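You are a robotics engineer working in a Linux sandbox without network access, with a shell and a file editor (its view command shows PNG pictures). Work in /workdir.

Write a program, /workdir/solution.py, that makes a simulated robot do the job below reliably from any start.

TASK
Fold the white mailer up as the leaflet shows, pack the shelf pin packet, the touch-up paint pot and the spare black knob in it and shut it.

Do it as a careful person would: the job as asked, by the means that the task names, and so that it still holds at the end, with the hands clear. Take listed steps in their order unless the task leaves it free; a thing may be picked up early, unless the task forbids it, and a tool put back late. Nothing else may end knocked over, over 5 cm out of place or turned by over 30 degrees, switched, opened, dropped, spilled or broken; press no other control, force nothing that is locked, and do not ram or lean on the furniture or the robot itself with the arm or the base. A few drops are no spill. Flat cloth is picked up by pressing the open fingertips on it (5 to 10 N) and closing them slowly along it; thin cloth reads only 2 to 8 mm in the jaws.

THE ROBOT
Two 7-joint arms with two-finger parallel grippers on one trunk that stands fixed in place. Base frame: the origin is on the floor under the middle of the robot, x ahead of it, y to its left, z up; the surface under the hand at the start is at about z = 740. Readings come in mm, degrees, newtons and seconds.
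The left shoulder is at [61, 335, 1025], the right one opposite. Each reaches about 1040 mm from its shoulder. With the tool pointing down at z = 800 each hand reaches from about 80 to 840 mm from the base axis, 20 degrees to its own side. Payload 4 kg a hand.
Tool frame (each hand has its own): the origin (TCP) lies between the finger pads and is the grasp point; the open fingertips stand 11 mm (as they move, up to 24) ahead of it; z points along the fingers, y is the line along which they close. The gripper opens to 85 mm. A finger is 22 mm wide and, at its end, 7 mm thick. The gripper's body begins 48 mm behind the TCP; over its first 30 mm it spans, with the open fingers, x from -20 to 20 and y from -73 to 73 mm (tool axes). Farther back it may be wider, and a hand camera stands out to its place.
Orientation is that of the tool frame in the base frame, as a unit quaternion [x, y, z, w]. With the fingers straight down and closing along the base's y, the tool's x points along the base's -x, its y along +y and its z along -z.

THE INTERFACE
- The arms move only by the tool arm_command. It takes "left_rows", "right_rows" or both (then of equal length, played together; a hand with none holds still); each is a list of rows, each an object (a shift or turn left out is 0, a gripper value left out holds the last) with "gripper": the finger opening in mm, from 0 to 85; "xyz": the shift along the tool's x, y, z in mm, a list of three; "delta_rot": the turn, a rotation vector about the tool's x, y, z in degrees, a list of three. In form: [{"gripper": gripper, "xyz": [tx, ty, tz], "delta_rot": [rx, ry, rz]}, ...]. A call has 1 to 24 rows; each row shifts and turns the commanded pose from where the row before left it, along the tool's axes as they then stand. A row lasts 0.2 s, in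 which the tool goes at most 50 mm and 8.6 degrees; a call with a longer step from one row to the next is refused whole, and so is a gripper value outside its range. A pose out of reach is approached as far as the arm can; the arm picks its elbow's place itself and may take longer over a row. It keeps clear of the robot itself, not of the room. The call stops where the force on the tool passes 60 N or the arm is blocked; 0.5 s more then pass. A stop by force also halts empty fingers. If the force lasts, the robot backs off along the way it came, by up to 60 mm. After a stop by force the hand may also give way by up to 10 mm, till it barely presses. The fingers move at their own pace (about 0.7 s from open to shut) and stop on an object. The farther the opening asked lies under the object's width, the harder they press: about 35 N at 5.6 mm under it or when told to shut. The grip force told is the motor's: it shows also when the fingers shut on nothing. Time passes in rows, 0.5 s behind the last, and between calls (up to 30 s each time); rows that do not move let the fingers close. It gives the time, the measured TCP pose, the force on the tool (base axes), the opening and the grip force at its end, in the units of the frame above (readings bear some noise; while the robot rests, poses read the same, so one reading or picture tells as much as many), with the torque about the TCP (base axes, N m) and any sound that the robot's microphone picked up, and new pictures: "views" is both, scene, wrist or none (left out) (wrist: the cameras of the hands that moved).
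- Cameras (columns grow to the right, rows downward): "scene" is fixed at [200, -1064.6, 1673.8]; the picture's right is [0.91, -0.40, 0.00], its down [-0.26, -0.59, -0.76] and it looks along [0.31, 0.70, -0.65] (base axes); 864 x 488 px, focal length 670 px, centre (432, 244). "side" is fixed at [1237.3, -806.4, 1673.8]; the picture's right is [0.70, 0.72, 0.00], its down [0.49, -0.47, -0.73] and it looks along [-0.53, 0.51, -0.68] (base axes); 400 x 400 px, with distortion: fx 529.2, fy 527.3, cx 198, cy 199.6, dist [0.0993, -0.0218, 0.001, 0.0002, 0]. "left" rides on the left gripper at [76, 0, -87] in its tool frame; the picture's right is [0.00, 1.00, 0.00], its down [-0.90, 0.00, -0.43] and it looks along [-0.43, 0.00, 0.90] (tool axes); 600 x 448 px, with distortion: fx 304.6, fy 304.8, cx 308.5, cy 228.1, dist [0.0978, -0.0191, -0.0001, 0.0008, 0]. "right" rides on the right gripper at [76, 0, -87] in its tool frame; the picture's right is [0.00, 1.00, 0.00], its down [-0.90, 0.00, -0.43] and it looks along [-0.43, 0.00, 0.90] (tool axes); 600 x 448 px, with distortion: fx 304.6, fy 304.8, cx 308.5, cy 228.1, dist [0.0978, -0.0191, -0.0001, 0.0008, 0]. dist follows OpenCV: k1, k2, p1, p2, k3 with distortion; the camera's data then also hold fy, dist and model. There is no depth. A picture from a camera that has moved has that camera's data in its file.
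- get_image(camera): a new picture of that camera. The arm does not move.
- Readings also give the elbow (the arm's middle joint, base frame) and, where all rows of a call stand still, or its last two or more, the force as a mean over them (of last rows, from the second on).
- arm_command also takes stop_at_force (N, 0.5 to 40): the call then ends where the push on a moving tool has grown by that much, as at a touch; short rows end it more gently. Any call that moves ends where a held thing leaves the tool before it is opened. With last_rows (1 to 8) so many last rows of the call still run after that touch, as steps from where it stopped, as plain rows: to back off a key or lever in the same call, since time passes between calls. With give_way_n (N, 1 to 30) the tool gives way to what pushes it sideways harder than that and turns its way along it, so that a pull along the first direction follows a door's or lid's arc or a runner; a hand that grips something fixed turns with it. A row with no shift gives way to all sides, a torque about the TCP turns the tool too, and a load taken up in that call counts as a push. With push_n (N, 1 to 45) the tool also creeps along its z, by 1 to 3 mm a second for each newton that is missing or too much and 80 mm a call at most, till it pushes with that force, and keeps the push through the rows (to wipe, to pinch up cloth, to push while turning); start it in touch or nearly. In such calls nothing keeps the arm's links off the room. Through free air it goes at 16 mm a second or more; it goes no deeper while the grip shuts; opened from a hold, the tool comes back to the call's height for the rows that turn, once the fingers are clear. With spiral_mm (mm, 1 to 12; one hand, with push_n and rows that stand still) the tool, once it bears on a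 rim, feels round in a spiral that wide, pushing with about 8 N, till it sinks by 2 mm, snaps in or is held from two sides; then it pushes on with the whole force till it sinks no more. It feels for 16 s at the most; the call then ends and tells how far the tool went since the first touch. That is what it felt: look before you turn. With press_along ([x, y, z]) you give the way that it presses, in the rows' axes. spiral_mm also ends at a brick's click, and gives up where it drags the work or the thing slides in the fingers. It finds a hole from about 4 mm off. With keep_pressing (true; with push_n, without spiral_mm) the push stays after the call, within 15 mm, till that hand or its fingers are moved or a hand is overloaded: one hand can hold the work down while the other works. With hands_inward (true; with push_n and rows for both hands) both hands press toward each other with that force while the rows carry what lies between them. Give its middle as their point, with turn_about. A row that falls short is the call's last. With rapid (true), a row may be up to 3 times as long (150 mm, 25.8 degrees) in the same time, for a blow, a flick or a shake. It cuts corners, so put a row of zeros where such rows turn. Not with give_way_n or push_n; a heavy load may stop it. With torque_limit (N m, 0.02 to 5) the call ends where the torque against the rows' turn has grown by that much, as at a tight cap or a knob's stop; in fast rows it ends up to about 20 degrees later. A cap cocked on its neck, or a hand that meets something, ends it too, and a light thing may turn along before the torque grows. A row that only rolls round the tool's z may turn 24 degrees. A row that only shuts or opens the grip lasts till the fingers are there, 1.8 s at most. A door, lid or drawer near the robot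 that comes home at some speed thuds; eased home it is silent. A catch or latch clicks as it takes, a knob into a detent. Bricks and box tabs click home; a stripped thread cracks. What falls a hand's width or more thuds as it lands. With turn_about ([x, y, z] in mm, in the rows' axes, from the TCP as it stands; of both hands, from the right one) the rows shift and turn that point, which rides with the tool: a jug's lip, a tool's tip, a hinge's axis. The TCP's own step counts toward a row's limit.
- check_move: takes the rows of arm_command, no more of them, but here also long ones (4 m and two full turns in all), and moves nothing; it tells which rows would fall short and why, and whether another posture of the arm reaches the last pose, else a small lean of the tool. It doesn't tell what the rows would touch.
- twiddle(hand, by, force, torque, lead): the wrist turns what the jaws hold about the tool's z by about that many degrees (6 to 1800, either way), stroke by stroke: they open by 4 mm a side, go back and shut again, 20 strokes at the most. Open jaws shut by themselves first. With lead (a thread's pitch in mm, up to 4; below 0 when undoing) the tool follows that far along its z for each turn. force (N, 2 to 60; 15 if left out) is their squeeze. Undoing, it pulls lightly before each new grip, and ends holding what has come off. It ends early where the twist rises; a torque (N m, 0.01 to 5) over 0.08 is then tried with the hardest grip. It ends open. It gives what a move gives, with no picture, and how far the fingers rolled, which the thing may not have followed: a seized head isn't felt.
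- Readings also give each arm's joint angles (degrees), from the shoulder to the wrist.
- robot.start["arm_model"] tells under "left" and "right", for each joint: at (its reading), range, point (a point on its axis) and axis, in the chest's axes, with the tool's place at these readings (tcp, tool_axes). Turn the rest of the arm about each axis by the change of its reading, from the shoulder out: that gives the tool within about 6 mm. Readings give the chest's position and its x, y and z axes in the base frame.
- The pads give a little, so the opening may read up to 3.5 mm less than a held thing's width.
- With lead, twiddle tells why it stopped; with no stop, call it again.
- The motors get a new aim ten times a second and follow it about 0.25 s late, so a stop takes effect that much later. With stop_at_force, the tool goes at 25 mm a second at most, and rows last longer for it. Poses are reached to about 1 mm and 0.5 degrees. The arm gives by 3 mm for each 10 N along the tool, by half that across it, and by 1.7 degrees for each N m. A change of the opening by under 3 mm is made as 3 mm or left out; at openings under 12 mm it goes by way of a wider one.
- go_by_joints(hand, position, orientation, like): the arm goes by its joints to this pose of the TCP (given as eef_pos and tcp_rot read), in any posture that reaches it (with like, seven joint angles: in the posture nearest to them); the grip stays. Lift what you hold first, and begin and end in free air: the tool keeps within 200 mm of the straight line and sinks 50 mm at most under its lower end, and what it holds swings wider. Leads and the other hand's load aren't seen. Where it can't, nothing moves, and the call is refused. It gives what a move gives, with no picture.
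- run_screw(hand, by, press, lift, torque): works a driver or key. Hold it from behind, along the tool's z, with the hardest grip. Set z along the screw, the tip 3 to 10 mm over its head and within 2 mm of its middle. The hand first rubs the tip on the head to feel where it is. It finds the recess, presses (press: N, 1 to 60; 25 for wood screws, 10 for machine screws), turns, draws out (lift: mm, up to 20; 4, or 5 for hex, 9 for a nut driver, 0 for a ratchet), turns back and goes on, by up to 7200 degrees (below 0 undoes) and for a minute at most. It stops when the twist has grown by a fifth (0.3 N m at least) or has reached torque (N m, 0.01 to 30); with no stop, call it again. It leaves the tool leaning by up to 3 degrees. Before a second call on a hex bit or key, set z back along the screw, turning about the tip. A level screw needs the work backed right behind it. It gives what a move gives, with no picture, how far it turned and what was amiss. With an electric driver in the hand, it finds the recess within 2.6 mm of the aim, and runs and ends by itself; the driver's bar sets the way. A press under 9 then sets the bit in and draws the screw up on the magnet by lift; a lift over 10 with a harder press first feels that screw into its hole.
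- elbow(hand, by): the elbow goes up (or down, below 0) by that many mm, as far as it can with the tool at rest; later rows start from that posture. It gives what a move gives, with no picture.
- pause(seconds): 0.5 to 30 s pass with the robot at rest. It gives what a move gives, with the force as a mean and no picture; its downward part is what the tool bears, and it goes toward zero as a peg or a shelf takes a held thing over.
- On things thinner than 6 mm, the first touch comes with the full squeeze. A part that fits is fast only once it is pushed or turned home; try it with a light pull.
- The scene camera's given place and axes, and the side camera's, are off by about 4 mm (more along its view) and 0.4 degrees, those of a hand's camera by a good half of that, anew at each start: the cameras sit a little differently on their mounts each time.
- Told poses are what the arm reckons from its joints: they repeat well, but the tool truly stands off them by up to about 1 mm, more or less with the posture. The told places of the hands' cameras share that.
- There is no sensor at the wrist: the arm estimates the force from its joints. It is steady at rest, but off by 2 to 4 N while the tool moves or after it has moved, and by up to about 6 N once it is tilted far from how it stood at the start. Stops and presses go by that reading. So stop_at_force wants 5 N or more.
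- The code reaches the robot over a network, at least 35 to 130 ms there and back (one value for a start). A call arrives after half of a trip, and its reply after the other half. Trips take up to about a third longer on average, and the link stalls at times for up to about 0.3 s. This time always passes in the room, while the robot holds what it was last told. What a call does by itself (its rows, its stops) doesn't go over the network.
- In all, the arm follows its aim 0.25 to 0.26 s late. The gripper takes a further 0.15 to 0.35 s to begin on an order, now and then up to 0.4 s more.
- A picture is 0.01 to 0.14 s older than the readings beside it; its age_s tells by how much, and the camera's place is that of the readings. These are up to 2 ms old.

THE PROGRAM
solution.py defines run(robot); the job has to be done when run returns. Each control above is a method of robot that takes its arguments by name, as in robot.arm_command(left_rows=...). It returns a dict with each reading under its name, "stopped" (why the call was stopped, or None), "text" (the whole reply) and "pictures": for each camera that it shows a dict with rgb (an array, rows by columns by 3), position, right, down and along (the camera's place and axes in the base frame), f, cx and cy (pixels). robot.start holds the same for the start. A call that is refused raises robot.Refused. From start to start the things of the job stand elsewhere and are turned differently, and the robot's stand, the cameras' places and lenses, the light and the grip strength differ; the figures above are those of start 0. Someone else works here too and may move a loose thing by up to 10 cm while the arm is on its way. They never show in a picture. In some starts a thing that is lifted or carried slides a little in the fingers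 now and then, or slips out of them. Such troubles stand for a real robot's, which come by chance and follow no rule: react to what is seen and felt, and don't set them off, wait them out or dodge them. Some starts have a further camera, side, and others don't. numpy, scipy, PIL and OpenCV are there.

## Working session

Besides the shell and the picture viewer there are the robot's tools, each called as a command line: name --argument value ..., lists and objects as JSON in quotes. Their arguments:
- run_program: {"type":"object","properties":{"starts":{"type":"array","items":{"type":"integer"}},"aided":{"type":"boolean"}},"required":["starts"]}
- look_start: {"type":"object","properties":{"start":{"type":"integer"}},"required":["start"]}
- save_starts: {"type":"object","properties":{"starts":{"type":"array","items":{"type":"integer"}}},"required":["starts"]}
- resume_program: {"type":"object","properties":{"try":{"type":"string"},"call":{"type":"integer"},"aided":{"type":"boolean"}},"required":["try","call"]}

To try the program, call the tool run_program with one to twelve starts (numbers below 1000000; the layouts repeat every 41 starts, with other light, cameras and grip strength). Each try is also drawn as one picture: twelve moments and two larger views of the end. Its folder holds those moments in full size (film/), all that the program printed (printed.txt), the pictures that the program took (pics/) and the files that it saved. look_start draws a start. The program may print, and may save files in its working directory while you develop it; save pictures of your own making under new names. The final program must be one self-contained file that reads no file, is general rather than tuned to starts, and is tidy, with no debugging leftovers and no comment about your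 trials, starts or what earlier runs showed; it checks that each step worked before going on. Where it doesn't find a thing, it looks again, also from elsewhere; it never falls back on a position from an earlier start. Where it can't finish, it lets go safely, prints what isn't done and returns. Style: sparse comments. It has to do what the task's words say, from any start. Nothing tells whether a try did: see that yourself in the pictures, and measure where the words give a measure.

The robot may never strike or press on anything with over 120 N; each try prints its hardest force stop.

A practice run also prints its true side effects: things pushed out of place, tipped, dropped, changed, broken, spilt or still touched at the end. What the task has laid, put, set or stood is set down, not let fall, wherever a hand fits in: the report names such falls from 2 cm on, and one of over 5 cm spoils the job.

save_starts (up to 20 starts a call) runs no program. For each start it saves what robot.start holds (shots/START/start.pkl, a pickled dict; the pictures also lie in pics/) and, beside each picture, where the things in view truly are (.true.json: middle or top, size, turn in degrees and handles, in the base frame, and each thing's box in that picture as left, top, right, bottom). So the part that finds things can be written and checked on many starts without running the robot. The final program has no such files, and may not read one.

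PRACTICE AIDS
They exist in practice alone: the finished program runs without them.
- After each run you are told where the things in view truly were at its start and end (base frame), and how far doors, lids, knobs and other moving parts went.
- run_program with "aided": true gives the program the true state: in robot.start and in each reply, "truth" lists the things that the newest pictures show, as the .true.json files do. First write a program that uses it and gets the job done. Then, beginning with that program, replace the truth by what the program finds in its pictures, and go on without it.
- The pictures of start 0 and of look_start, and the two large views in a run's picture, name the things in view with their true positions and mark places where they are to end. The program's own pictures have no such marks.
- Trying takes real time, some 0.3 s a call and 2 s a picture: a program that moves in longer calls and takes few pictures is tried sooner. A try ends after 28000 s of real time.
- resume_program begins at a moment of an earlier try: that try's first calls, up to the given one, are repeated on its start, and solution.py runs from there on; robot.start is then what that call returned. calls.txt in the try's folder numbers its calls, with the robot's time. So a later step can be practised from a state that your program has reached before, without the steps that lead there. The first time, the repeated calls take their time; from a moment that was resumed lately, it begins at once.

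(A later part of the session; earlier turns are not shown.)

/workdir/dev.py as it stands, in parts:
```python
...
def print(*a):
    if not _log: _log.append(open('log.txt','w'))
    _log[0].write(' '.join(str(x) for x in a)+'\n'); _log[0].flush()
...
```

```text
start 1007: the program ran to its end; ended at 1342 s after 530 calls; force stops 0; side effects: none; picture: runs/131_start1007/film.png
truly, at the start (base frame, mm): white mailer middle [514.0, -261.0, 742.0], turned -92.0 degrees; shelf pin packet middle [682.0, 26.0, 750.0], turned 121.0 degrees; white mailer inside top [518.0, -262.0, 743.0], turned -92.0 degrees; touch-up paint pot middle [382.0, 34.0, 755.0], turned 27.0 degrees; spare black knob middle [600.0, 1.0, 752.0], turned 35.0 degrees; white mailer front wall middle [428.0, -258.0, 742.0], turned to 0.0 degrees (shut 90.0, open 0.0); white mailer right front ear middle [425.0, -368.0, 742.0], turned to 0.0 degrees (shut 90.0, open 0.0); white mailer right outer wall middle [509.0, -379.0, 742.0], turned to 0.7 degrees (shut 90.0, open 0.0); white mailer left inner wall middle [522.0, -78.0, 742.0], turned to -0.0 degrees (shut 90.0, open 0.0); white mailer right wall top middle [508.0, -412.0, 742.0], turned to 0.4 degrees (shut 90.0, open 0.0); white mailer back wall middle [600.0, -265.0, 742.0], turned to -0.0 degrees (shut 90.0, open 0.0); white mailer left front ear middle [434.0, -148.0, 742.0], turned to 0.1 degrees (shut 90.0, open 0.0); white mailer left outer wall middle [519.0, -143.0, 742.0], turned to 0.1 degrees (shut 90.0, open 0.0); white mailer right back ear middle [594.0, -375.0, 742.0], turned to -0.0 degrees (shut 90.0, open 0.0); white mailer right inner wall middle [506.0, -444.0, 743.0], turned to 0.3 degrees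 (shut 90.0, open 0.0); white mailer left wall top middle [520.0, -111.0, 742.0], turned to -0.0 degrees (shut 90.0, open 0.0)
truly, at the end (base frame, mm): white mailer middle [465.0, -69.0, 741.0], turned 180.0 degrees; shelf pin packet middle [464.0, -97.0, 753.0], turned -1.0 degrees; white mailer inside top [465.0, -73.0, 743.0], turned 180.0 degrees; touch-up paint pot middle [489.0, -50.0, 758.0], turned 26.0 degrees; spare black knob middle [437.0, -50.0, 755.0], turned 35.0 degrees; green cloth middle [526.0, -649.0, 741.0], its own corners [[365.0, -839.0, 741.0], [670.0, -837.0, 741.0], [677.0, -472.0, 741.0], [371.0, -474.0, 741.0]], 100% lying open
truly, parts that move: white mailer front wall turns from 90 (shut) to 0 (open) degrees: 0 at the start, 0 to 136.7 on the way, 89.4 at the end; white mailer right front ear turns from 90 (shut) to 0 (open) degrees: 0 at the start, -4.1 to 157 on the way, 89.5 at the end; white mailer right outer wall turns from 90 (shut) to 0 (open) degrees: 0.7 at the start, -0.2 to 90.5 on the way, 89.5 at the end; white mailer left inner wall turns from 90 (shut) to 0 (open) degrees: -0 at the start, -0 to 109.5 on the way, 89.7 at the end; white mailer right wall top turns from 90 (shut) to 0 (open) degrees: 0.4 at the start, -0 to 99.3 on the way, 92.4 at the end; white mailer back wall turns from 90 (shut) to 0 (open) degrees: -0 at the start, -0.2 to 148.9 on the way, 90.9 at the end; white mailer left front ear turns from 90 (shut) to 0 (open) degrees: 0.1 at the start, -4.1 to 154.1 on the way, 89.5 at the end; white mailer left outer wall turns from 90 (shut) to 0 (open) degrees: 0.1 at the start, -0.1 to 90.5 on the way, 89.5 at the end
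While trying to shut the lid: the card is caught
The mailer is folded, packed and shut.

start 1008: the program ran to its end; ended at 1197 s after 484 calls; force stops 0; side effects: none; picture: runs/131_start1008/film.png
truly, at the start (base frame, mm): white mailer middle [579.0, -117.0, 741.0], turned -139.0 degrees; shelf pin packet middle [449.0, 45.0, 750.0], turned 35.0 degrees; white mailer inside top [581.0, -120.0, 743.0], turned -139.0 degrees; touch-up paint pot middle [431.0, 115.0, 755.0], turned 157.0 degrees; spare black knob middle [605.0, 122.0, 752.0], turned -113.0 degrees; white mailer right front ear middle [440.0, -125.0, 741.0], turned to -0.0 degrees (shut 90.0, open 0.0); white mailer right outer wall middle [490.0, -194.0, 741.0], turned to -0.0 degrees (shut 90.0, open 0.0); white mailer right wall top middle [465.0, -216.0, 741.0], turned to 0.0 degrees (shut 90.0, open 0.0); white mailer right inner wall middle [441.0, -237.0, 741.0], turned to 0.0 degrees (shut 90.0, open 0.0); white mailer front wall middle [522.0, -52.0, 741.0], turned to 0.0 degrees (shut 90.0, open 0.0); white mailer left front ear middle [606.0, 20.0, 741.0], turned to -0.0 degrees (shut 90.0, open 0.0); white mailer right back ear middle [552.0, -253.0, 741.0], turned to 0.0 degrees (shut 90.0, open 0.0); white mailer back wall middle [635.0, -181.0, 741.0], turned to -0.0 degrees (shut 90.0, open 0.0); white mailer left wall top middle [692.0, -17.0, 741.0], turned to 0.0 degrees (shut 90.0, open 0.0); white mailer left inner wall middle [717.0, 4.0, 741.0], turned to 0.0 degrees (shut 90.0, open 0.0); white mailer left outer wall middle [668.0, -39.0, 741.0], turned to -0.0 degrees (shut 90.0, open 0.0)
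truly, at the end (base frame, mm): white mailer middle [525.0, -35.0, 741.0], turned -180.0 degrees; shelf pin packet middle [522.0, -61.0, 753.0], turned 0.0 degrees; white mailer inside top [525.0, -39.0, 743.0], turned -180.0 degrees; touch-up paint pot middle [550.0, -16.0, 758.0], turned 152.0 degrees; spare black knob middle [498.0, -17.0, 755.0], turned -113.0 degrees; green cloth middle [576.0, -599.0, 741.0], its own corners [[415.0, -789.0, 741.0], [720.0, -788.0, 741.0], [726.0, -423.0, 741.0], [421.0, -424.0, 741.0]], 100% lying open
truly, parts that move: white mailer right front ear turns from 90 (shut) to 0 (open) degrees: -0 at the start, -36.4 to 156.1 on the way, 89.5 at the end; white mailer right outer wall turns from 90 (shut) to 0 (open) degrees: -0 at the start, -1.5 to 90.5 on the way, 89.5 at the end; white mailer right wall top turns from 90 (shut) to 0 (open) degrees: 0 at the start, -0.1 to 99.3 on the way, 90.3 at the end; white mailer right inner wall turns from 90 (shut) to 0 (open) degrees: 0 at the start, 0 to 109.3 on the way, 89 at the end; white mailer front wall turns from 90 (shut) to 0 (open) degrees: 0 at the start, 0 to 148.9 on the way, 89.4 at the end; white mailer left front ear turns from 90 (shut) to 0 (open) degrees: -0 at the start, -36.4 to 151.8 on the way, 89.5 at the end; white mailer right back ear turns from 90 (shut) to 0 (open) degrees: 0 at the start, -52.2 to 160.4 on the way, 89.5 at the end; white mailer back wall turns from 90 (shut) to 0 (open) degrees: -0 at the start, -0.1 to 154.2 on the way, 91 at the end
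While trying to pack the paint pot: stopped in row 10 (left hand): the held thing left the tool; the commanded pose is now the measured one
The mailer is folded, packed and shut.

start 1009: the program ran to its end; ended at 1314 s after 519 calls; force stops 0; side effects: none; picture: runs/131_start1009/film.png
truly, at the start (base frame, mm): white mailer middle [516.0, -168.0, 742.0], turned -85.0 degrees; shelf pin packet middle [547.0, 129.0, 750.0], turned -7.0 degrees; white mailer inside top [520.0, -168.0, 743.0], turned -85.0 degrees; touch-up paint pot middle [580.0, 201.0, 755.0], turned 55.0 degrees; spare black knob middle [631.0, 109.0, 752.0], turned 118.0 degrees; white mailer right outer wall middle [526.0, -286.0, 742.0], turned to 0.7 degrees (shut 90.0, open 0.0); white mailer front wall middle [431.0, -176.0, 742.0], turned to 0.0 degrees (shut 90.0, open 0.0); white mailer right front ear middle [441.0, -285.0, 742.0], turned to -0.0 degrees (shut 90.0, open 0.0); white mailer right wall top middle [529.0, -318.0, 742.0], turned to 0.5 degrees (shut 90.0, open 0.0); white mailer back wall middle [602.0, -161.0, 742.0], turned to -0.0 degrees (shut 90.0, open 0.0); white mailer right back ear middle [610.0, -270.0, 742.0], turned to -0.0 degrees (shut 90.0, open 0.0); white mailer right inner wall middle [532.0, -351.0, 743.0], turned to 0.4 degrees (shut 90.0, open 0.0); white mailer left outer wall middle [505.0, -51.0, 742.0], turned to 0.2 degrees (shut 90.0, open 0.0); white mailer left front ear middle [422.0, -66.0, 742.0], turned to 0.1 degrees (shut 90.0, open 0.0); white mailer left back ear middle [590.0, -51.0, 742.0], turned to -0.0 degrees (shut 90.0, open 0.0); white mailer lid middle [686.0, -153.0, 741.0], turned to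 0.0 degrees (shut 90.0, open 0.0)
truly, at the end (base frame, mm): white mailer middle [507.0, -55.0, 741.0], turned -180.0 degrees; shelf pin packet middle [509.0, -80.0, 753.0], turned 0.0 degrees; white mailer inside top [507.0, -59.0, 743.0], turned -180.0 degrees; touch-up paint pot middle [532.0, -35.0, 758.0], turned 55.0 degrees; spare black knob middle [479.0, -34.0, 755.0], turned -60.0 degrees; green cloth middle [576.0, -549.0, 741.0], its own corners [[415.0, -739.0, 741.0], [720.0, -737.0, 741.0], [726.0, -372.0, 741.0], [423.0, -374.0, 741.0]], 100% lying open; filler tub middle [505.0, -797.0, 761.0], turned -90.0 degrees; stain bottle middle [593.0, -797.0, 773.0], turned -90.0 degrees; roller sleeve middle [675.0, -797.0, 778.0], turned 90.0 degrees
truly, parts that move: white mailer right outer wall turns from 90 (shut) to 0 (open) degrees: 0.7 at the start, -0.5 to 90.5 on the way, 89.5 at the end; white mailer front wall turns from 90 (shut) to 0 (open) degrees: 0 at the start, 0 to 140 on the way, 89.5 at the end; white mailer right front ear turns from 90 (shut) to 0 (open) degrees: -0 at the start, -10.8 to 156.3 on the way, 89.5 at the end; white mailer right wall top turns from 90 (shut) to 0 (open) degrees: 0.5 at the start, 0 to 99.1 on the way, 91.7 at the end; white mailer back wall turns from 90 (shut) to 0 (open) degrees: -0 at the start, -0.1 to 153.7 on the way, 90.9 at the end; white mailer right back ear turns from 90 (shut) to 0 (open) degrees: -0 at the start, -50.5 to 160.9 on the way, 89.5 at the end; white mailer right inner wall turns from 90 (shut) to 0 (open) degrees: 0.4 at the start, 0.2 to 109 on the way, 87.6 at the end; white mailer left outer wall turns from 90 (shut) to 0 (open) degrees: 0.2 at the start, -0.1 to 90.5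 on the way, 89.5 at the end
While trying to pack the black knob: stopped in row 13 (left hand): the held thing left the tool; the commanded pose is now the measured one
The mailer is folded, packed and shut.

start 1010: the program ran to its end; ended at 1127 s after 441 calls; force stops 0; side effects: none; picture: runs/131_start1010/film.png
truly, at the start (base frame, mm): white mailer middle [592.0, -59.0, 741.0], turned 155.0 degrees; shelf pin packet middle [749.0, 85.0, 750.0], turned -4.0 degrees; white mailer inside top [591.0, -62.0, 743.0], turned 155.0 degrees; touch-up paint pot middle [448.0, 144.0, 755.0], turned -48.0 degrees; spare black knob middle [517.0, 142.0, 752.0], turned 58.0 degrees; white mailer right lid wing middle [431.0, -172.0, 741.0], turned to 0.0 degrees (shut 90.0, open 0.0); white mailer right back ear middle [457.0, -89.0, 741.0], turned to 0.0 degrees (shut 90.0, open 0.0); white mailer lid middle [521.0, -213.0, 741.0], turned to -0.0 degrees (shut 90.0, open 0.0); white mailer back wall middle [556.0, -137.0, 741.0], turned to -0.0 degrees (shut 90.0, open 0.0); white mailer right front ear middle [528.0, 64.0, 741.0], turned to -0.0 degrees (shut 90.0, open 0.0); white mailer tuck flap middle [487.0, -286.0, 741.0], turned to -0.0 degrees (shut 90.0, open 0.0); white mailer right outer wall middle [485.0, -9.0, 741.0], turned to -0.0 degrees (shut 90.0, open 0.0); white mailer right wall top middle [455.0, 5.0, 741.0], turned to 0.0 degrees (shut 90.0, open 0.0); white mailer right inner wall middle [426.0, 18.0, 741.0], turned to 0.0 degrees (shut 90.0, open 0.0); white mailer left lid wing middle [610.0, -256.0, 741.0], turned to 0.0 degrees (shut 90.0, open 0.0); white mailer left back ear middle [656.0, -182.0,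 741.0], turned to 0.0 degrees (shut 90.0, open 0.0)
truly, at the end (base frame, mm): white mailer middle [508.0, -52.0, 741.0], turned 180.0 degrees; shelf pin packet middle [509.0, -78.0, 753.0], turned -90.0 degrees; white mailer inside top [508.0, -56.0, 743.0], turned 180.0 degrees; touch-up paint pot middle [534.0, -34.0, 758.0], turned 11.0 degrees; spare black knob middle [482.0, -34.0, 755.0], turned 58.0 degrees; green cloth middle [576.0, -599.0, 741.0], its own corners [[415.0, -789.0, 741.0], [720.0, -788.0, 741.0], [726.0, -423.0, 741.0], [421.0, -424.0, 741.0]], 100% lying open
truly, parts that move: white mailer right lid wing turns from 90 (shut) to 0 (open) degrees: 0 at the start, -15.4 to 162.4 on the way, 96 at the end; white mailer right back ear turns from 90 (shut) to 0 (open) degrees: 0 at the start, -29.3 to 160.8 on the way, 89.5 at the end; white mailer lid turns from 90 (shut) to 0 (open) degrees: -0 at the start, -4.1 to 91.5 on the way, 91.5 at the end; white mailer back wall turns from 90 (shut) to 0 (open) degrees: -0 at the start, -0 to 148.5 on the way, 90.9 at the end; white mailer right front ear turns from 90 (shut) to 0 (open) degrees: -0 at the start, -42.7 to 155.2 on the way, 89.5 at the end; white mailer tuck flap turns from 90 (shut) to 0 (open) degrees: -0 at the start, -0.1 to 116.2 on the way, 88.1 at the end; white mailer right outer wall turns from 90 (shut) to 0 (open) degrees: -0 at the start, -0.9 to 90.5 on the way, 89.5 at the end; white mailer right wall top turns from 90 (shut) to 0 (open) degrees: 0 at the start, 0 to 99.2 on the way, 92.8 at the end
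The mailer is folded, packed and shut.

start 1011: the program ran to its end; ended at 1157 s after 452 calls; force stops 0; side effects: none; picture: runs/131_start1011/film.png
truly, at the start (base frame, mm): white mailer middle [521.0, -154.0, 741.0], turned -93.0 degrees; shelf pin packet middle [658.0, 115.0, 750.0], turned -10.0 degrees; white mailer inside top [525.0, -154.0, 743.0], turned -93.0 degrees; touch-up paint pot middle [490.0, 136.0, 755.0], turned 85.0 degrees; spare black knob middle [584.0, 87.0, 752.0], turned 58.0 degrees; white mailer right outer wall middle [514.0, -272.0, 741.0], turned to -0.0 degrees (shut 90.0, open 0.0); white mailer right front ear middle [430.0, -259.0, 741.0], turned to -0.0 degrees (shut 90.0, open 0.0); white mailer right wall top middle [512.0, -305.0, 741.0], turned to 0.0 degrees (shut 90.0, open 0.0); white mailer front wall middle [436.0, -149.0, 741.0], turned to 0.0 degrees (shut 90.0, open 0.0); white mailer right inner wall middle [510.0, -337.0, 741.0], turned to 0.0 degrees (shut 90.0, open 0.0); white mailer right back ear middle [599.0, -269.0, 741.0], turned to 0.0 degrees (shut 90.0, open 0.0); white mailer back wall middle [607.0, -159.0, 741.0], turned to -0.0 degrees (shut 90.0, open 0.0); white mailer right lid wing middle [686.0, -263.0, 741.0], turned to 0.0 degrees (shut 90.0, open 0.0); white mailer left front ear middle [443.0, -40.0, 741.0], turned to -0.0 degrees (shut 90.0, open 0.0); white mailer left outer wall middle [528.0, -36.0, 741.0], turned to -0.0 degrees (shut 90.0, open 0.0); white mailer lid middle [691.0, -164.0, 741.0], turned to -0.0 degrees (shut 90.0, open 0.0)
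truly, at the end (base frame, mm): white mailer middle [509.0, -52.0, 741.0], turned 180.0 degrees; shelf pin packet middle [508.0, -76.0, 753.0], turned 180.0 degrees; white mailer inside top [509.0, -56.0, 743.0], turned 180.0 degrees; touch-up paint pot middle [534.0, -30.0, 758.0], turned 145.0 degrees; spare black knob middle [480.0, -31.0, 755.0], turned 57.0 degrees; green cloth middle [576.0, -599.0, 741.0], its own corners [[415.0, -789.0, 741.0], [720.0, -787.0, 741.0], [727.0, -422.0, 741.0], [421.0, -424.0, 741.0]], 100% lying open
truly, parts that move: white mailer right outer wall turns from 90 (shut) to 0 (open) degrees: -0 at the start, -1.3 to 90.5 on the way, 89.5 at the end; white mailer right front ear turns from 90 (shut) to 0 (open) degrees: -0 at the start, -43.3 to 159.2 on the way, 89.5 at the end; white mailer right wall top turns from 90 (shut) to 0 (open) degrees: 0 at the start, -0.6 to 99.2 on the way, 91.8 at the end; white mailer front wall turns from 90 (shut) to 0 (open) degrees: 0 at the start, 0 to 150.5 on the way, 89.4 at the end; white mailer right inner wall turns from 90 (shut) to 0 (open) degrees: 0 at the start, 0 to 109.3 on the way, 87.5 at the end; white mailer right back ear turns from 90 (shut) to 0 (open) degrees: 0 at the start, -29.2 to 158.8 on the way, 89.5 at the end; white mailer back wall turns from 90 (shut) to 0 (open) degrees: -0 at the start, -0 to 148.5 on the way, 90.9 at the end; white mailer right lid wing turns from 90 (shut) to 0 (open) degrees: 0 at the start, -15.8 to 163.2 on the way, 96.2 at the end
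The mailer is folded, packed and shut.
```

```bash
cd /workdir && python - <<'E'
from PIL import Image
import glob
print(Image.open(glob.glob('runs/131_start1000/film/11_*')[0]).size)
E
./M -c 4 -s 0.6 'runs/131_start*/film/11_*.png'
```

```text
(640, 400)
12 (1536, 720)
```

View /workdir/tmp/m.png

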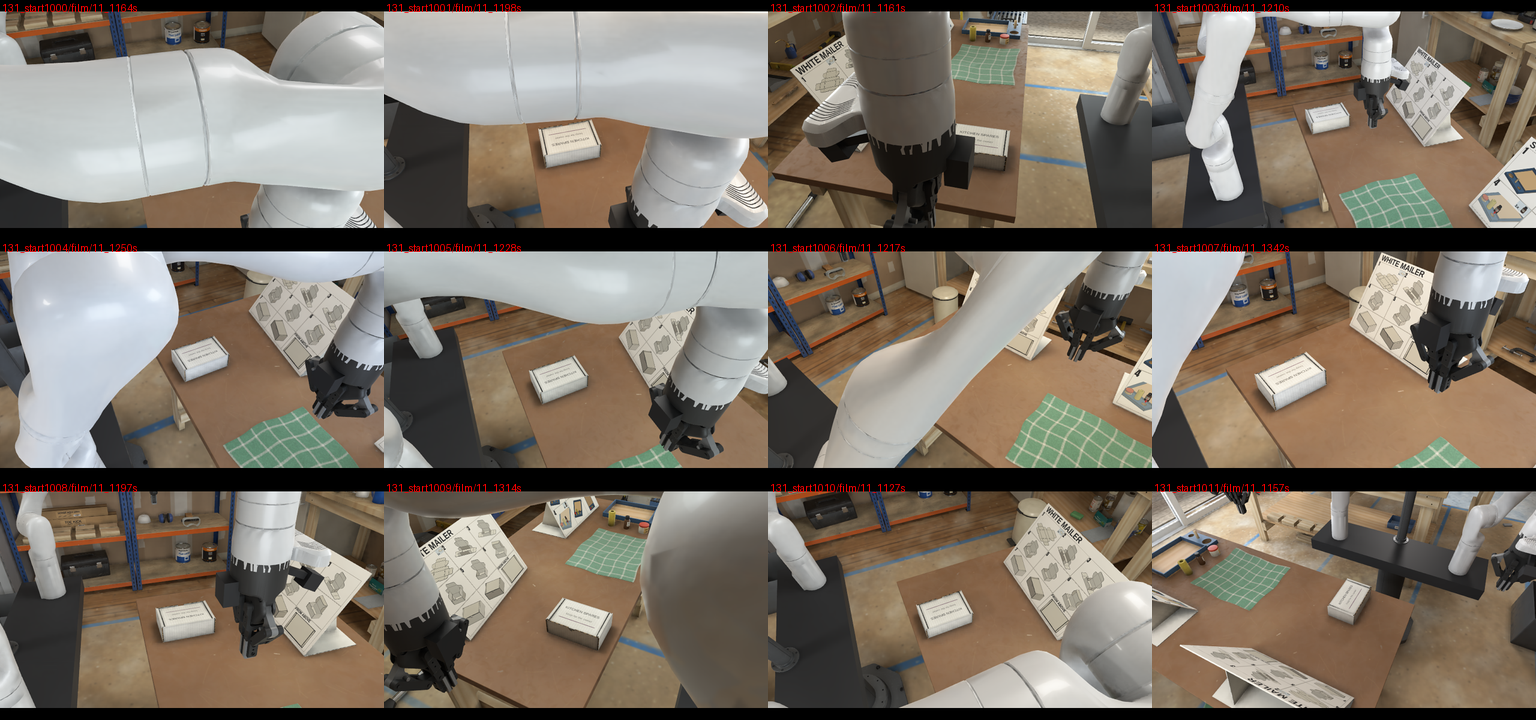

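```bash
cd /workdir && cat > L <<'E'
#!/bin/sh
# last wrist picture of each try of a run
cd /workdir; f=""; for d in runs/$1_*; do f="$f $(ls $d/pics/*_right.png | sort | tail -1)"; done
./M -c 4 -s 1.0 -b 120,40,500,330 $f
E
chmod +x L; ./L 131
```

```text
12 (1520, 870)
```

View /workdir/tmp/m.png

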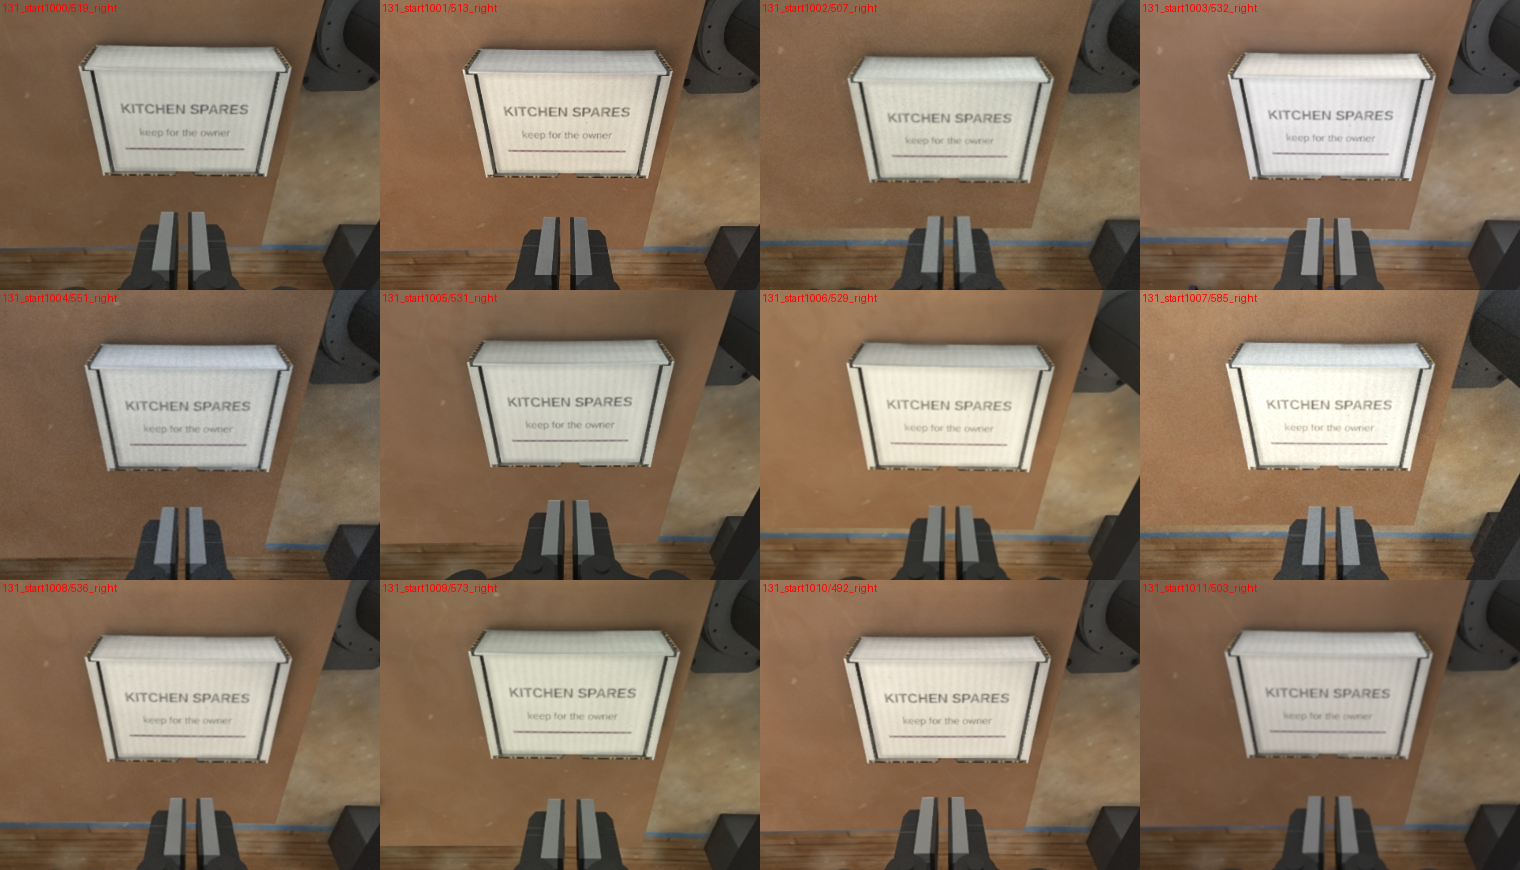

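```bash
cd /workdir && tail -62 runs/131_start1007/calls.txt | awk '{printf "%s %s %s | ", $1,$2,$4}'; echo; ls runs/131_start1007/pics/*.png | tail -14; ls runs/131_start1004/pics/*.png | tail -16
```

```text
469 1203.4 arm_command | 470 1208.8 arm_command | 471 1209.9 arm_command | 472 1214.3 arm_command | 473 1215.8 arm_command | 474 1217.5 arm_command | 475 1218.5 arm_command | 476 1220.4 arm_command | 477 1222.3 arm_command | 478 1227.2 go_by_joints | 479 1230.3 go_by_joints | 480 1233.8 arm_command | 481 1234.9 pause | 482 1235.0 get_image | 483 1240.5 arm_command | 484 1241.4 arm_command | 485 1242.5 pause | 486 1242.6 get_image | 487 1248.6 arm_command | 488 1249.4 arm_command | 489 1250.5 pause | 490 1250.6 get_image | 491 1256.0 arm_command | 492 1257.0 arm_command | 493 1258.1 pause | 494 1258.2 get_image | 495 1259.8 arm_command | 496 1266.7 go_by_joints | 497 1269.5 arm_command | 498 1270.5 pause | 499 1270.6 get_image | 500 1274.0 arm_command | 501 1275.1 pause | 502 1275.2 get_image | 503 1280.4 arm_command | 504 1282.2 arm_command | 505 1283.9 arm_command | 506 1287.1 arm_command | 507 1290.4 arm_command | 508 1294.8 arm_command | 509 1296.4 arm_command | 510 1297.4 arm_command | 511 1298.2 arm_command | 512 1299.0 arm_command | 513 1300.4 arm_command | 514 1303.2 arm_command | 515 1306.9 pause | 516 1308.0 arm_command | 517 1309.3 arm_command | 518 1312.1 arm_command | 519 1313.6 arm_command | 520 1318.4 go_by_joints | 521 1321.9 go_by_joints | 522 1325.5 arm_command | 523 1326.6 pause | 524 1326.7 get_image | 525 1332.1 arm_command | 526 1333.1 arm_command | 527 1334.2 pause | 528 1334.3 get_image | 529 1335.9 arm_command | 530 1342.2 go_by_joints | 
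runs/131_start1007/pics/466_left.png
runs/131_start1007/pics/470_left.png
runs/131_start1007/pics/488_left.png
runs/131_start1007/pics/491_left.png
runs/131_start1007/pics/494_left.png
runs/131_start1007/pics/512_left.png
runs/131_start1007/pics/538_right.png
runs/131_start1007/pics/542_right.png
runs/131_start1007/pics/546_right.png
runs/131_start1007/pics/550_right.png
runs/131_start1007/pics/555_left.png
runs/131_start1007/pics/558_left.png
runs/131_start1007/pics/581_right.png
runs/131_start1007/pics/585_right.png
runs/131_start1004/pics/417_left.png
runs/131_start1004/pics/420_left.png
runs/131_start1004/pics/438_left.png
runs/131_start1004/pics/441_left.png
runs/131_start1004/pics/445_left.png
runs/131_start1004/pics/463_left.png
runs/131_start1004/pics/467_left.png
runs/131_start1004/pics/470_left.png
runs/131_start1004/pics/484_left.png
runs/131_start1004/pics/488_left.png
runs/131_start1004/pics/492_left.png
runs/131_start1004/pics/495_left.png
runs/131_start1004/pics/498_left.png
runs/131_start1004/pics/514_left.png
runs/131_start1004/pics/547_right.png
runs/131_start1004/pics/551_right.png
```

```bash
cd /workdir && ./M -c 4 -s 0.62 runs/131_start1007/pics/{512_left,538_right,542_right,550_right}.png runs/131_start1004/pics/{470,484,498,514}_left.png
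```

```text
8 (1488, 554)
```

View /workdir/tmp/m.png

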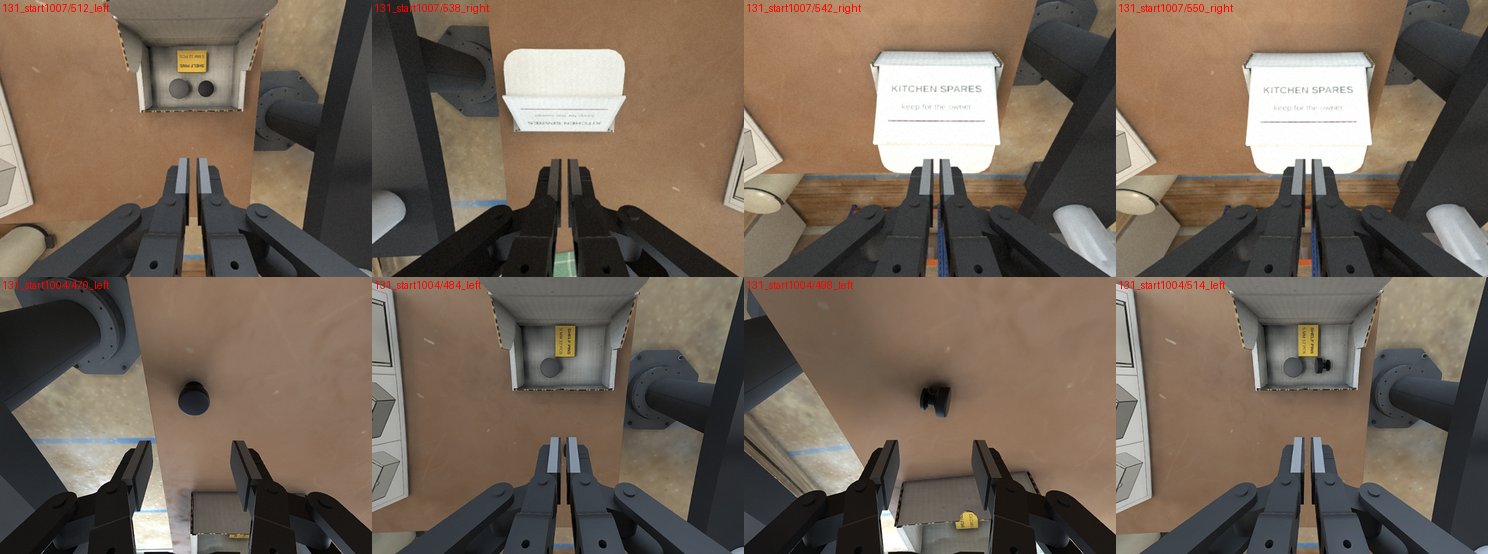

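run_program --starts '[1012,1013,1014,1015,1016,1017,1018,1019,1020,1021,1022,1023]' --aided false

```text
start 1012: the program ran to its end; ended at 1205 s after 475 calls; force stops 0; side effects: none; picture: runs/132_start1012/film.png
truly, at the start (base frame, mm): white mailer middle [577.0, -229.0, 742.0], turned 157.0 degrees; shelf pin packet middle [391.0, 90.0, 750.0], turned 15.0 degrees; white mailer inside top [576.0, -232.0, 743.0], turned 157.0 degrees; touch-up paint pot middle [574.0, 28.0, 755.0], turned -142.0 degrees; spare black knob middle [414.0, 6.0, 752.0], turned 18.0 degrees; white mailer right lid wing middle [420.0, -349.0, 742.0], turned to -0.0 degrees (shut 90.0, open 0.0); white mailer right back ear middle [443.0, -265.0, 742.0], turned to -0.0 degrees (shut 90.0, open 0.0); white mailer lid middle [511.0, -386.0, 742.0], turned to 0.4 degrees (shut 90.0, open 0.0); white mailer back wall middle [544.0, -308.0, 742.0], turned to 0.2 degrees (shut 90.0, open 0.0); white mailer right outer wall middle [468.0, -183.0, 742.0], turned to -0.0 degrees (shut 90.0, open 0.0); white mailer right wall top middle [438.0, -171.0, 742.0], turned to 0.0 degrees (shut 90.0, open 0.0); white mailer tuck flap middle [480.0, -460.0, 743.0], turned to 0.0 degrees (shut 90.0, open 0.0); white mailer right inner wall middle [408.0, -158.0, 742.0], turned to 0.0 degrees (shut 90.0, open 0.0); white mailer left lid wing middle [602.0, -425.0, 742.0], turned to -0.0 degrees (shut 90.0, open 0.0); white mailer left back ear middle [646.0, -349.0, 742.0], turned to -0.0 degrees (shut 90.0, open 0.0); white mailer right front ear middle [508.0, -108.0, 742.0], turned to 0.0 degrees (shut 90.0, open 0.0)
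truly, at the end (base frame, mm): white mailer middle [467.0, -77.0, 741.0], turned 180.0 degrees; shelf pin packet middle [461.0, -104.0, 753.0], turned -1.0 degrees; white mailer inside top [467.0, -81.0, 743.0], turned 180.0 degrees; touch-up paint pot middle [493.0, -57.0, 758.0], turned -139.0 degrees; spare black knob middle [440.0, -57.0, 755.0], turned 18.0 degrees; green cloth middle [526.0, -649.0, 741.0], its own corners [[365.0, -839.0, 741.0], [670.0, -837.0, 741.0], [677.0, -472.0, 741.0], [372.0, -474.0, 741.0]], 100% lying open
truly, parts that move: white mailer right lid wing turns from 90 (shut) to 0 (open) degrees: -0 at the start, -15.7 to 158.5 on the way, 93.3 at the end; white mailer right back ear turns from 90 (shut) to 0 (open) degrees: -0 at the start, -44.2 to 157.1 on the way, 89.5 at the end; white mailer lid turns from 90 (shut) to 0 (open) degrees: 0.4 at the start, -4.6 to 91.5 on the way, 91.5 at the end; white mailer back wall turns from 90 (shut) to 0 (open) degrees: 0.2 at the start, -0.1 to 152 on the way, 90.9 at the end; white mailer right outer wall turns from 90 (shut) to 0 (open) degrees: -0 at the start, -0.5 to 90.5 on the way, 89.5 at the end; white mailer right wall top turns from 90 (shut) to 0 (open) degrees: 0 at the start, -0.9 to 99.3 on the way, 92 at the end; white mailer tuck flap turns from 90 (shut) to 0 (open) degrees: 0 at the start, -0.7 to 110.3 on the way, 88 at the end; white mailer right inner wall turns from 90 (shut) to 0 (open) degrees: 0 at the start, 0 to 107.8 on the way, 87.4 at the end
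The mailer is folded, packed and shut.

start 1013: the program ran to its end; ended at 1241 s after 477 calls; force stops 0; side effects: none; picture: runs/132_start1013/film.png
truly, at the start (base frame, mm): white mailer middle [491.0, -42.0, 741.0], turned -84.0 degrees; shelf pin packet middle [659.0, 163.0, 750.0], turned -171.0 degrees; white mailer inside top [495.0, -42.0, 743.0], turned -84.0 degrees; touch-up paint pot middle [411.0, 229.0, 755.0], turned 10.0 degrees; spare black knob middle [523.0, 223.0, 752.0], turned -173.0 degrees; white mailer front wall middle [405.0, -51.0, 741.0], turned to 0.0 degrees (shut 90.0, open 0.0); white mailer right front ear middle [418.0, -160.0, 741.0], turned to -0.0 degrees (shut 90.0, open 0.0); white mailer right outer wall middle [503.0, -160.0, 741.0], turned to -0.0 degrees (shut 90.0, open 0.0); white mailer back wall middle [576.0, -33.0, 741.0], turned to -0.0 degrees (shut 90.0, open 0.0); white mailer right wall top middle [507.0, -192.0, 741.0], turned to 0.0 degrees (shut 90.0, open 0.0); white mailer left front ear middle [395.0, 58.0, 741.0], turned to -0.0 degrees (shut 90.0, open 0.0); white mailer left outer wall middle [478.0, 75.0, 741.0], turned to -0.0 degrees (shut 90.0, open 0.0); white mailer right back ear middle [586.0, -143.0, 741.0], turned to 0.0 degrees (shut 90.0, open 0.0); white mailer right inner wall middle [510.0, -224.0, 741.0], turned to 0.0 degrees (shut 90.0, open 0.0); white mailer left wall top middle [475.0, 108.0, 741.0], turned to 0.0 degrees (shut 90.0, open 0.0); white mailer left back ear middle [563.0, 76.0, 741.0], turned to 0.0 degrees (shut 90.0, open 0.0)
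truly, at the end (base frame, mm): white mailer middle [470.0, -76.0, 741.0], turned 180.0 degrees; shelf pin packet middle [468.0, -98.0, 753.0], turned -1.0 degrees; white mailer inside top [470.0, -80.0, 743.0], turned 180.0 degrees; touch-up paint pot middle [492.0, -57.0, 758.0], turned 9.0 degrees; spare black knob middle [443.0, -62.0, 755.0], turned 0.0 degrees; green cloth middle [526.0, -499.0, 741.0], its own corners [[365.0, -689.0, 741.0], [670.0, -687.0, 741.0], [677.0, -322.0, 741.0], [371.0, -324.0, 741.0]], 100% lying open; stain bottle middle [543.0, -747.0, 773.0], turned -90.0 degrees; roller sleeve middle [625.0, -747.0, 778.0], turned 90.0 degrees; filler tub middle [455.0, -747.0, 761.0], turned -90.0 degrees
truly, parts that move: white mailer front wall turns from 90 (shut) to 0 (open) degrees: 0 at the start, 0 to 151.1 on the way, 89.4 at the end; white mailer right front ear turns from 90 (shut) to 0 (open) degrees: -0 at the start, -45.5 to 153.5 on the way, 89.5 at the end; white mailer right outer wall turns from 90 (shut) to 0 (open) degrees: -0 at the start, -0.6 to 90.5 on the way, 89.5 at the end; white mailer back wall turns from 90 (shut) to 0 (open) degrees: -0 at the start, -0.1 to 153.7 on the way, 90.9 at the end; white mailer right wall top turns from 90 (shut) to 0 (open) degrees: 0 at the start, 0 to 99 on the way, 91 at the end; white mailer left front ear turns from 90 (shut) to 0 (open) degrees: -0 at the start, -45.5 to 155.8 on the way, 89.5 at the end; white mailer left outer wall turns from 90 (shut) to 0 (open) degrees: -0 at the start, -0 to 90.5 on the way, 89.5 at the end; white mailer right back ear turns from 90 (shut) to 0 (open) degrees: 0 at the start, -50.6 to 161.3 on the way, 89.5 at the end
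While trying to pack the black knob: stopped in row 6 (left hand): the held thing left the tool; the commanded pose is now the measured one
The mailer is folded, packed and shut.

start 1014: the program ran to its end; ended at 1215 s after 481 calls; force stops 0; side effects: none; picture: runs/132_start1014/film.png
truly, at the start (base frame, mm): white mailer middle [572.0, -114.0, 741.0], turned -72.0 degrees; shelf pin packet middle [595.0, 147.0, 750.0], turned 168.0 degrees; white mailer inside top [576.0, -113.0, 743.0], turned -72.0 degrees; touch-up paint pot middle [428.0, 121.0, 755.0], turned 80.0 degrees; spare black knob middle [788.0, 84.0, 752.0], turned 23.0 degrees; white mailer right front ear middle [525.0, -244.0, 741.0], turned to -0.0 degrees (shut 90.0, open 0.0); white mailer front wall middle [491.0, -140.0, 741.0], turned to 0.0 degrees (shut 90.0, open 0.0); white mailer right outer wall middle [608.0, -226.0, 741.0], turned to -0.0 degrees (shut 90.0, open 0.0); white mailer right wall top middle [618.0, -257.0, 741.0], turned to 0.0 degrees (shut 90.0, open 0.0); white mailer right inner wall middle [628.0, -288.0, 741.0], turned to 0.0 degrees (shut 90.0, open 0.0); white mailer left inner wall middle [516.0, 60.0, 741.0], turned to 0.0 degrees (shut 90.0, open 0.0); white mailer left front ear middle [458.0, -35.0, 741.0], turned to -0.0 degrees (shut 90.0, open 0.0); white mailer right back ear middle [686.0, -192.0, 741.0], turned to 0.0 degrees (shut 90.0, open 0.0); white mailer back wall middle [654.0, -87.0, 741.0], turned to -0.0 degrees (shut 90.0, open 0.0); white mailer left wall top middle [526.0, 30.0, 741.0], turned to 0.0 degrees (shut 90.0, open 0.0); white mailer left outer wall middle [536.0, -2.0, 741.0], turned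 to -0.0 degrees (shut 90.0, open 0.0)
truly, at the end (base frame, mm): white mailer middle [512.0, -51.0, 741.0], turned 180.0 degrees; shelf pin packet middle [510.0, -77.0, 753.0], turned 180.0 degrees; white mailer inside top [512.0, -55.0, 743.0], turned 180.0 degrees; touch-up paint pot middle [538.0, -32.0, 758.0], turned 80.0 degrees; spare black knob middle [486.0, -33.0, 755.0], turned -121.0 degrees; green cloth middle [576.0, -549.0, 741.0], its own corners [[415.0, -739.0, 741.0], [720.0, -737.0, 741.0], [727.0, -372.0, 741.0], [421.0, -374.0, 741.0]], 100% lying open; filler tub middle [505.0, -797.0, 761.0], turned -90.0 degrees; stain bottle middle [593.0, -797.0, 773.0], turned -90.0 degrees; roller sleeve middle [675.0, -797.0, 778.0], turned 90.0 degrees
truly, parts that move: white mailer right front ear turns from 90 (shut) to 0 (open) degrees: -0 at the start, -45.5 to 158.8 on the way, 89.5 at the end; white mailer front wall turns from 90 (shut) to 0 (open) degrees: 0 at the start, 0 to 151.1 on the way, 89.4 at the end; white mailer right outer wall turns from 90 (shut) to 0 (open) degrees: -0 at the start, -0.2 to 90.5 on the way, 89.5 at the end; white mailer right wall top turns from 90 (shut) to 0 (open) degrees: 0 at the start, 0 to 99.2 on the way, 91.2 at the end; white mailer right inner wall turns from 90 (shut) to 0 (open) degrees: 0 at the start, 0 to 109.1 on the way, 88.1 at the end; white mailer left inner wall turns from 90 (shut) to 0 (open) degrees: 0 at the start, 0 to 109 on the way, 89.3 at the end; white mailer left front ear turns from 90 (shut) to 0 (open) degrees: -0 at the start, -45.5 to 159.3 on the way, 89.5 at the end; white mailer right back ear turns from 90 (shut) to 0 (open) degrees: 0 at the start, -50.7 to 161.3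 on the way, 89.5 at the end
While trying to pack the black knob: stopped in row 8 (left hand): the held thing left the tool; the commanded pose is now the measured one
The mailer is folded, packed and shut.

start 1015: the program ran to its end; ended at 1278 s after 522 calls; force stops 0; side effects: none; picture: runs/132_start1015/film.png
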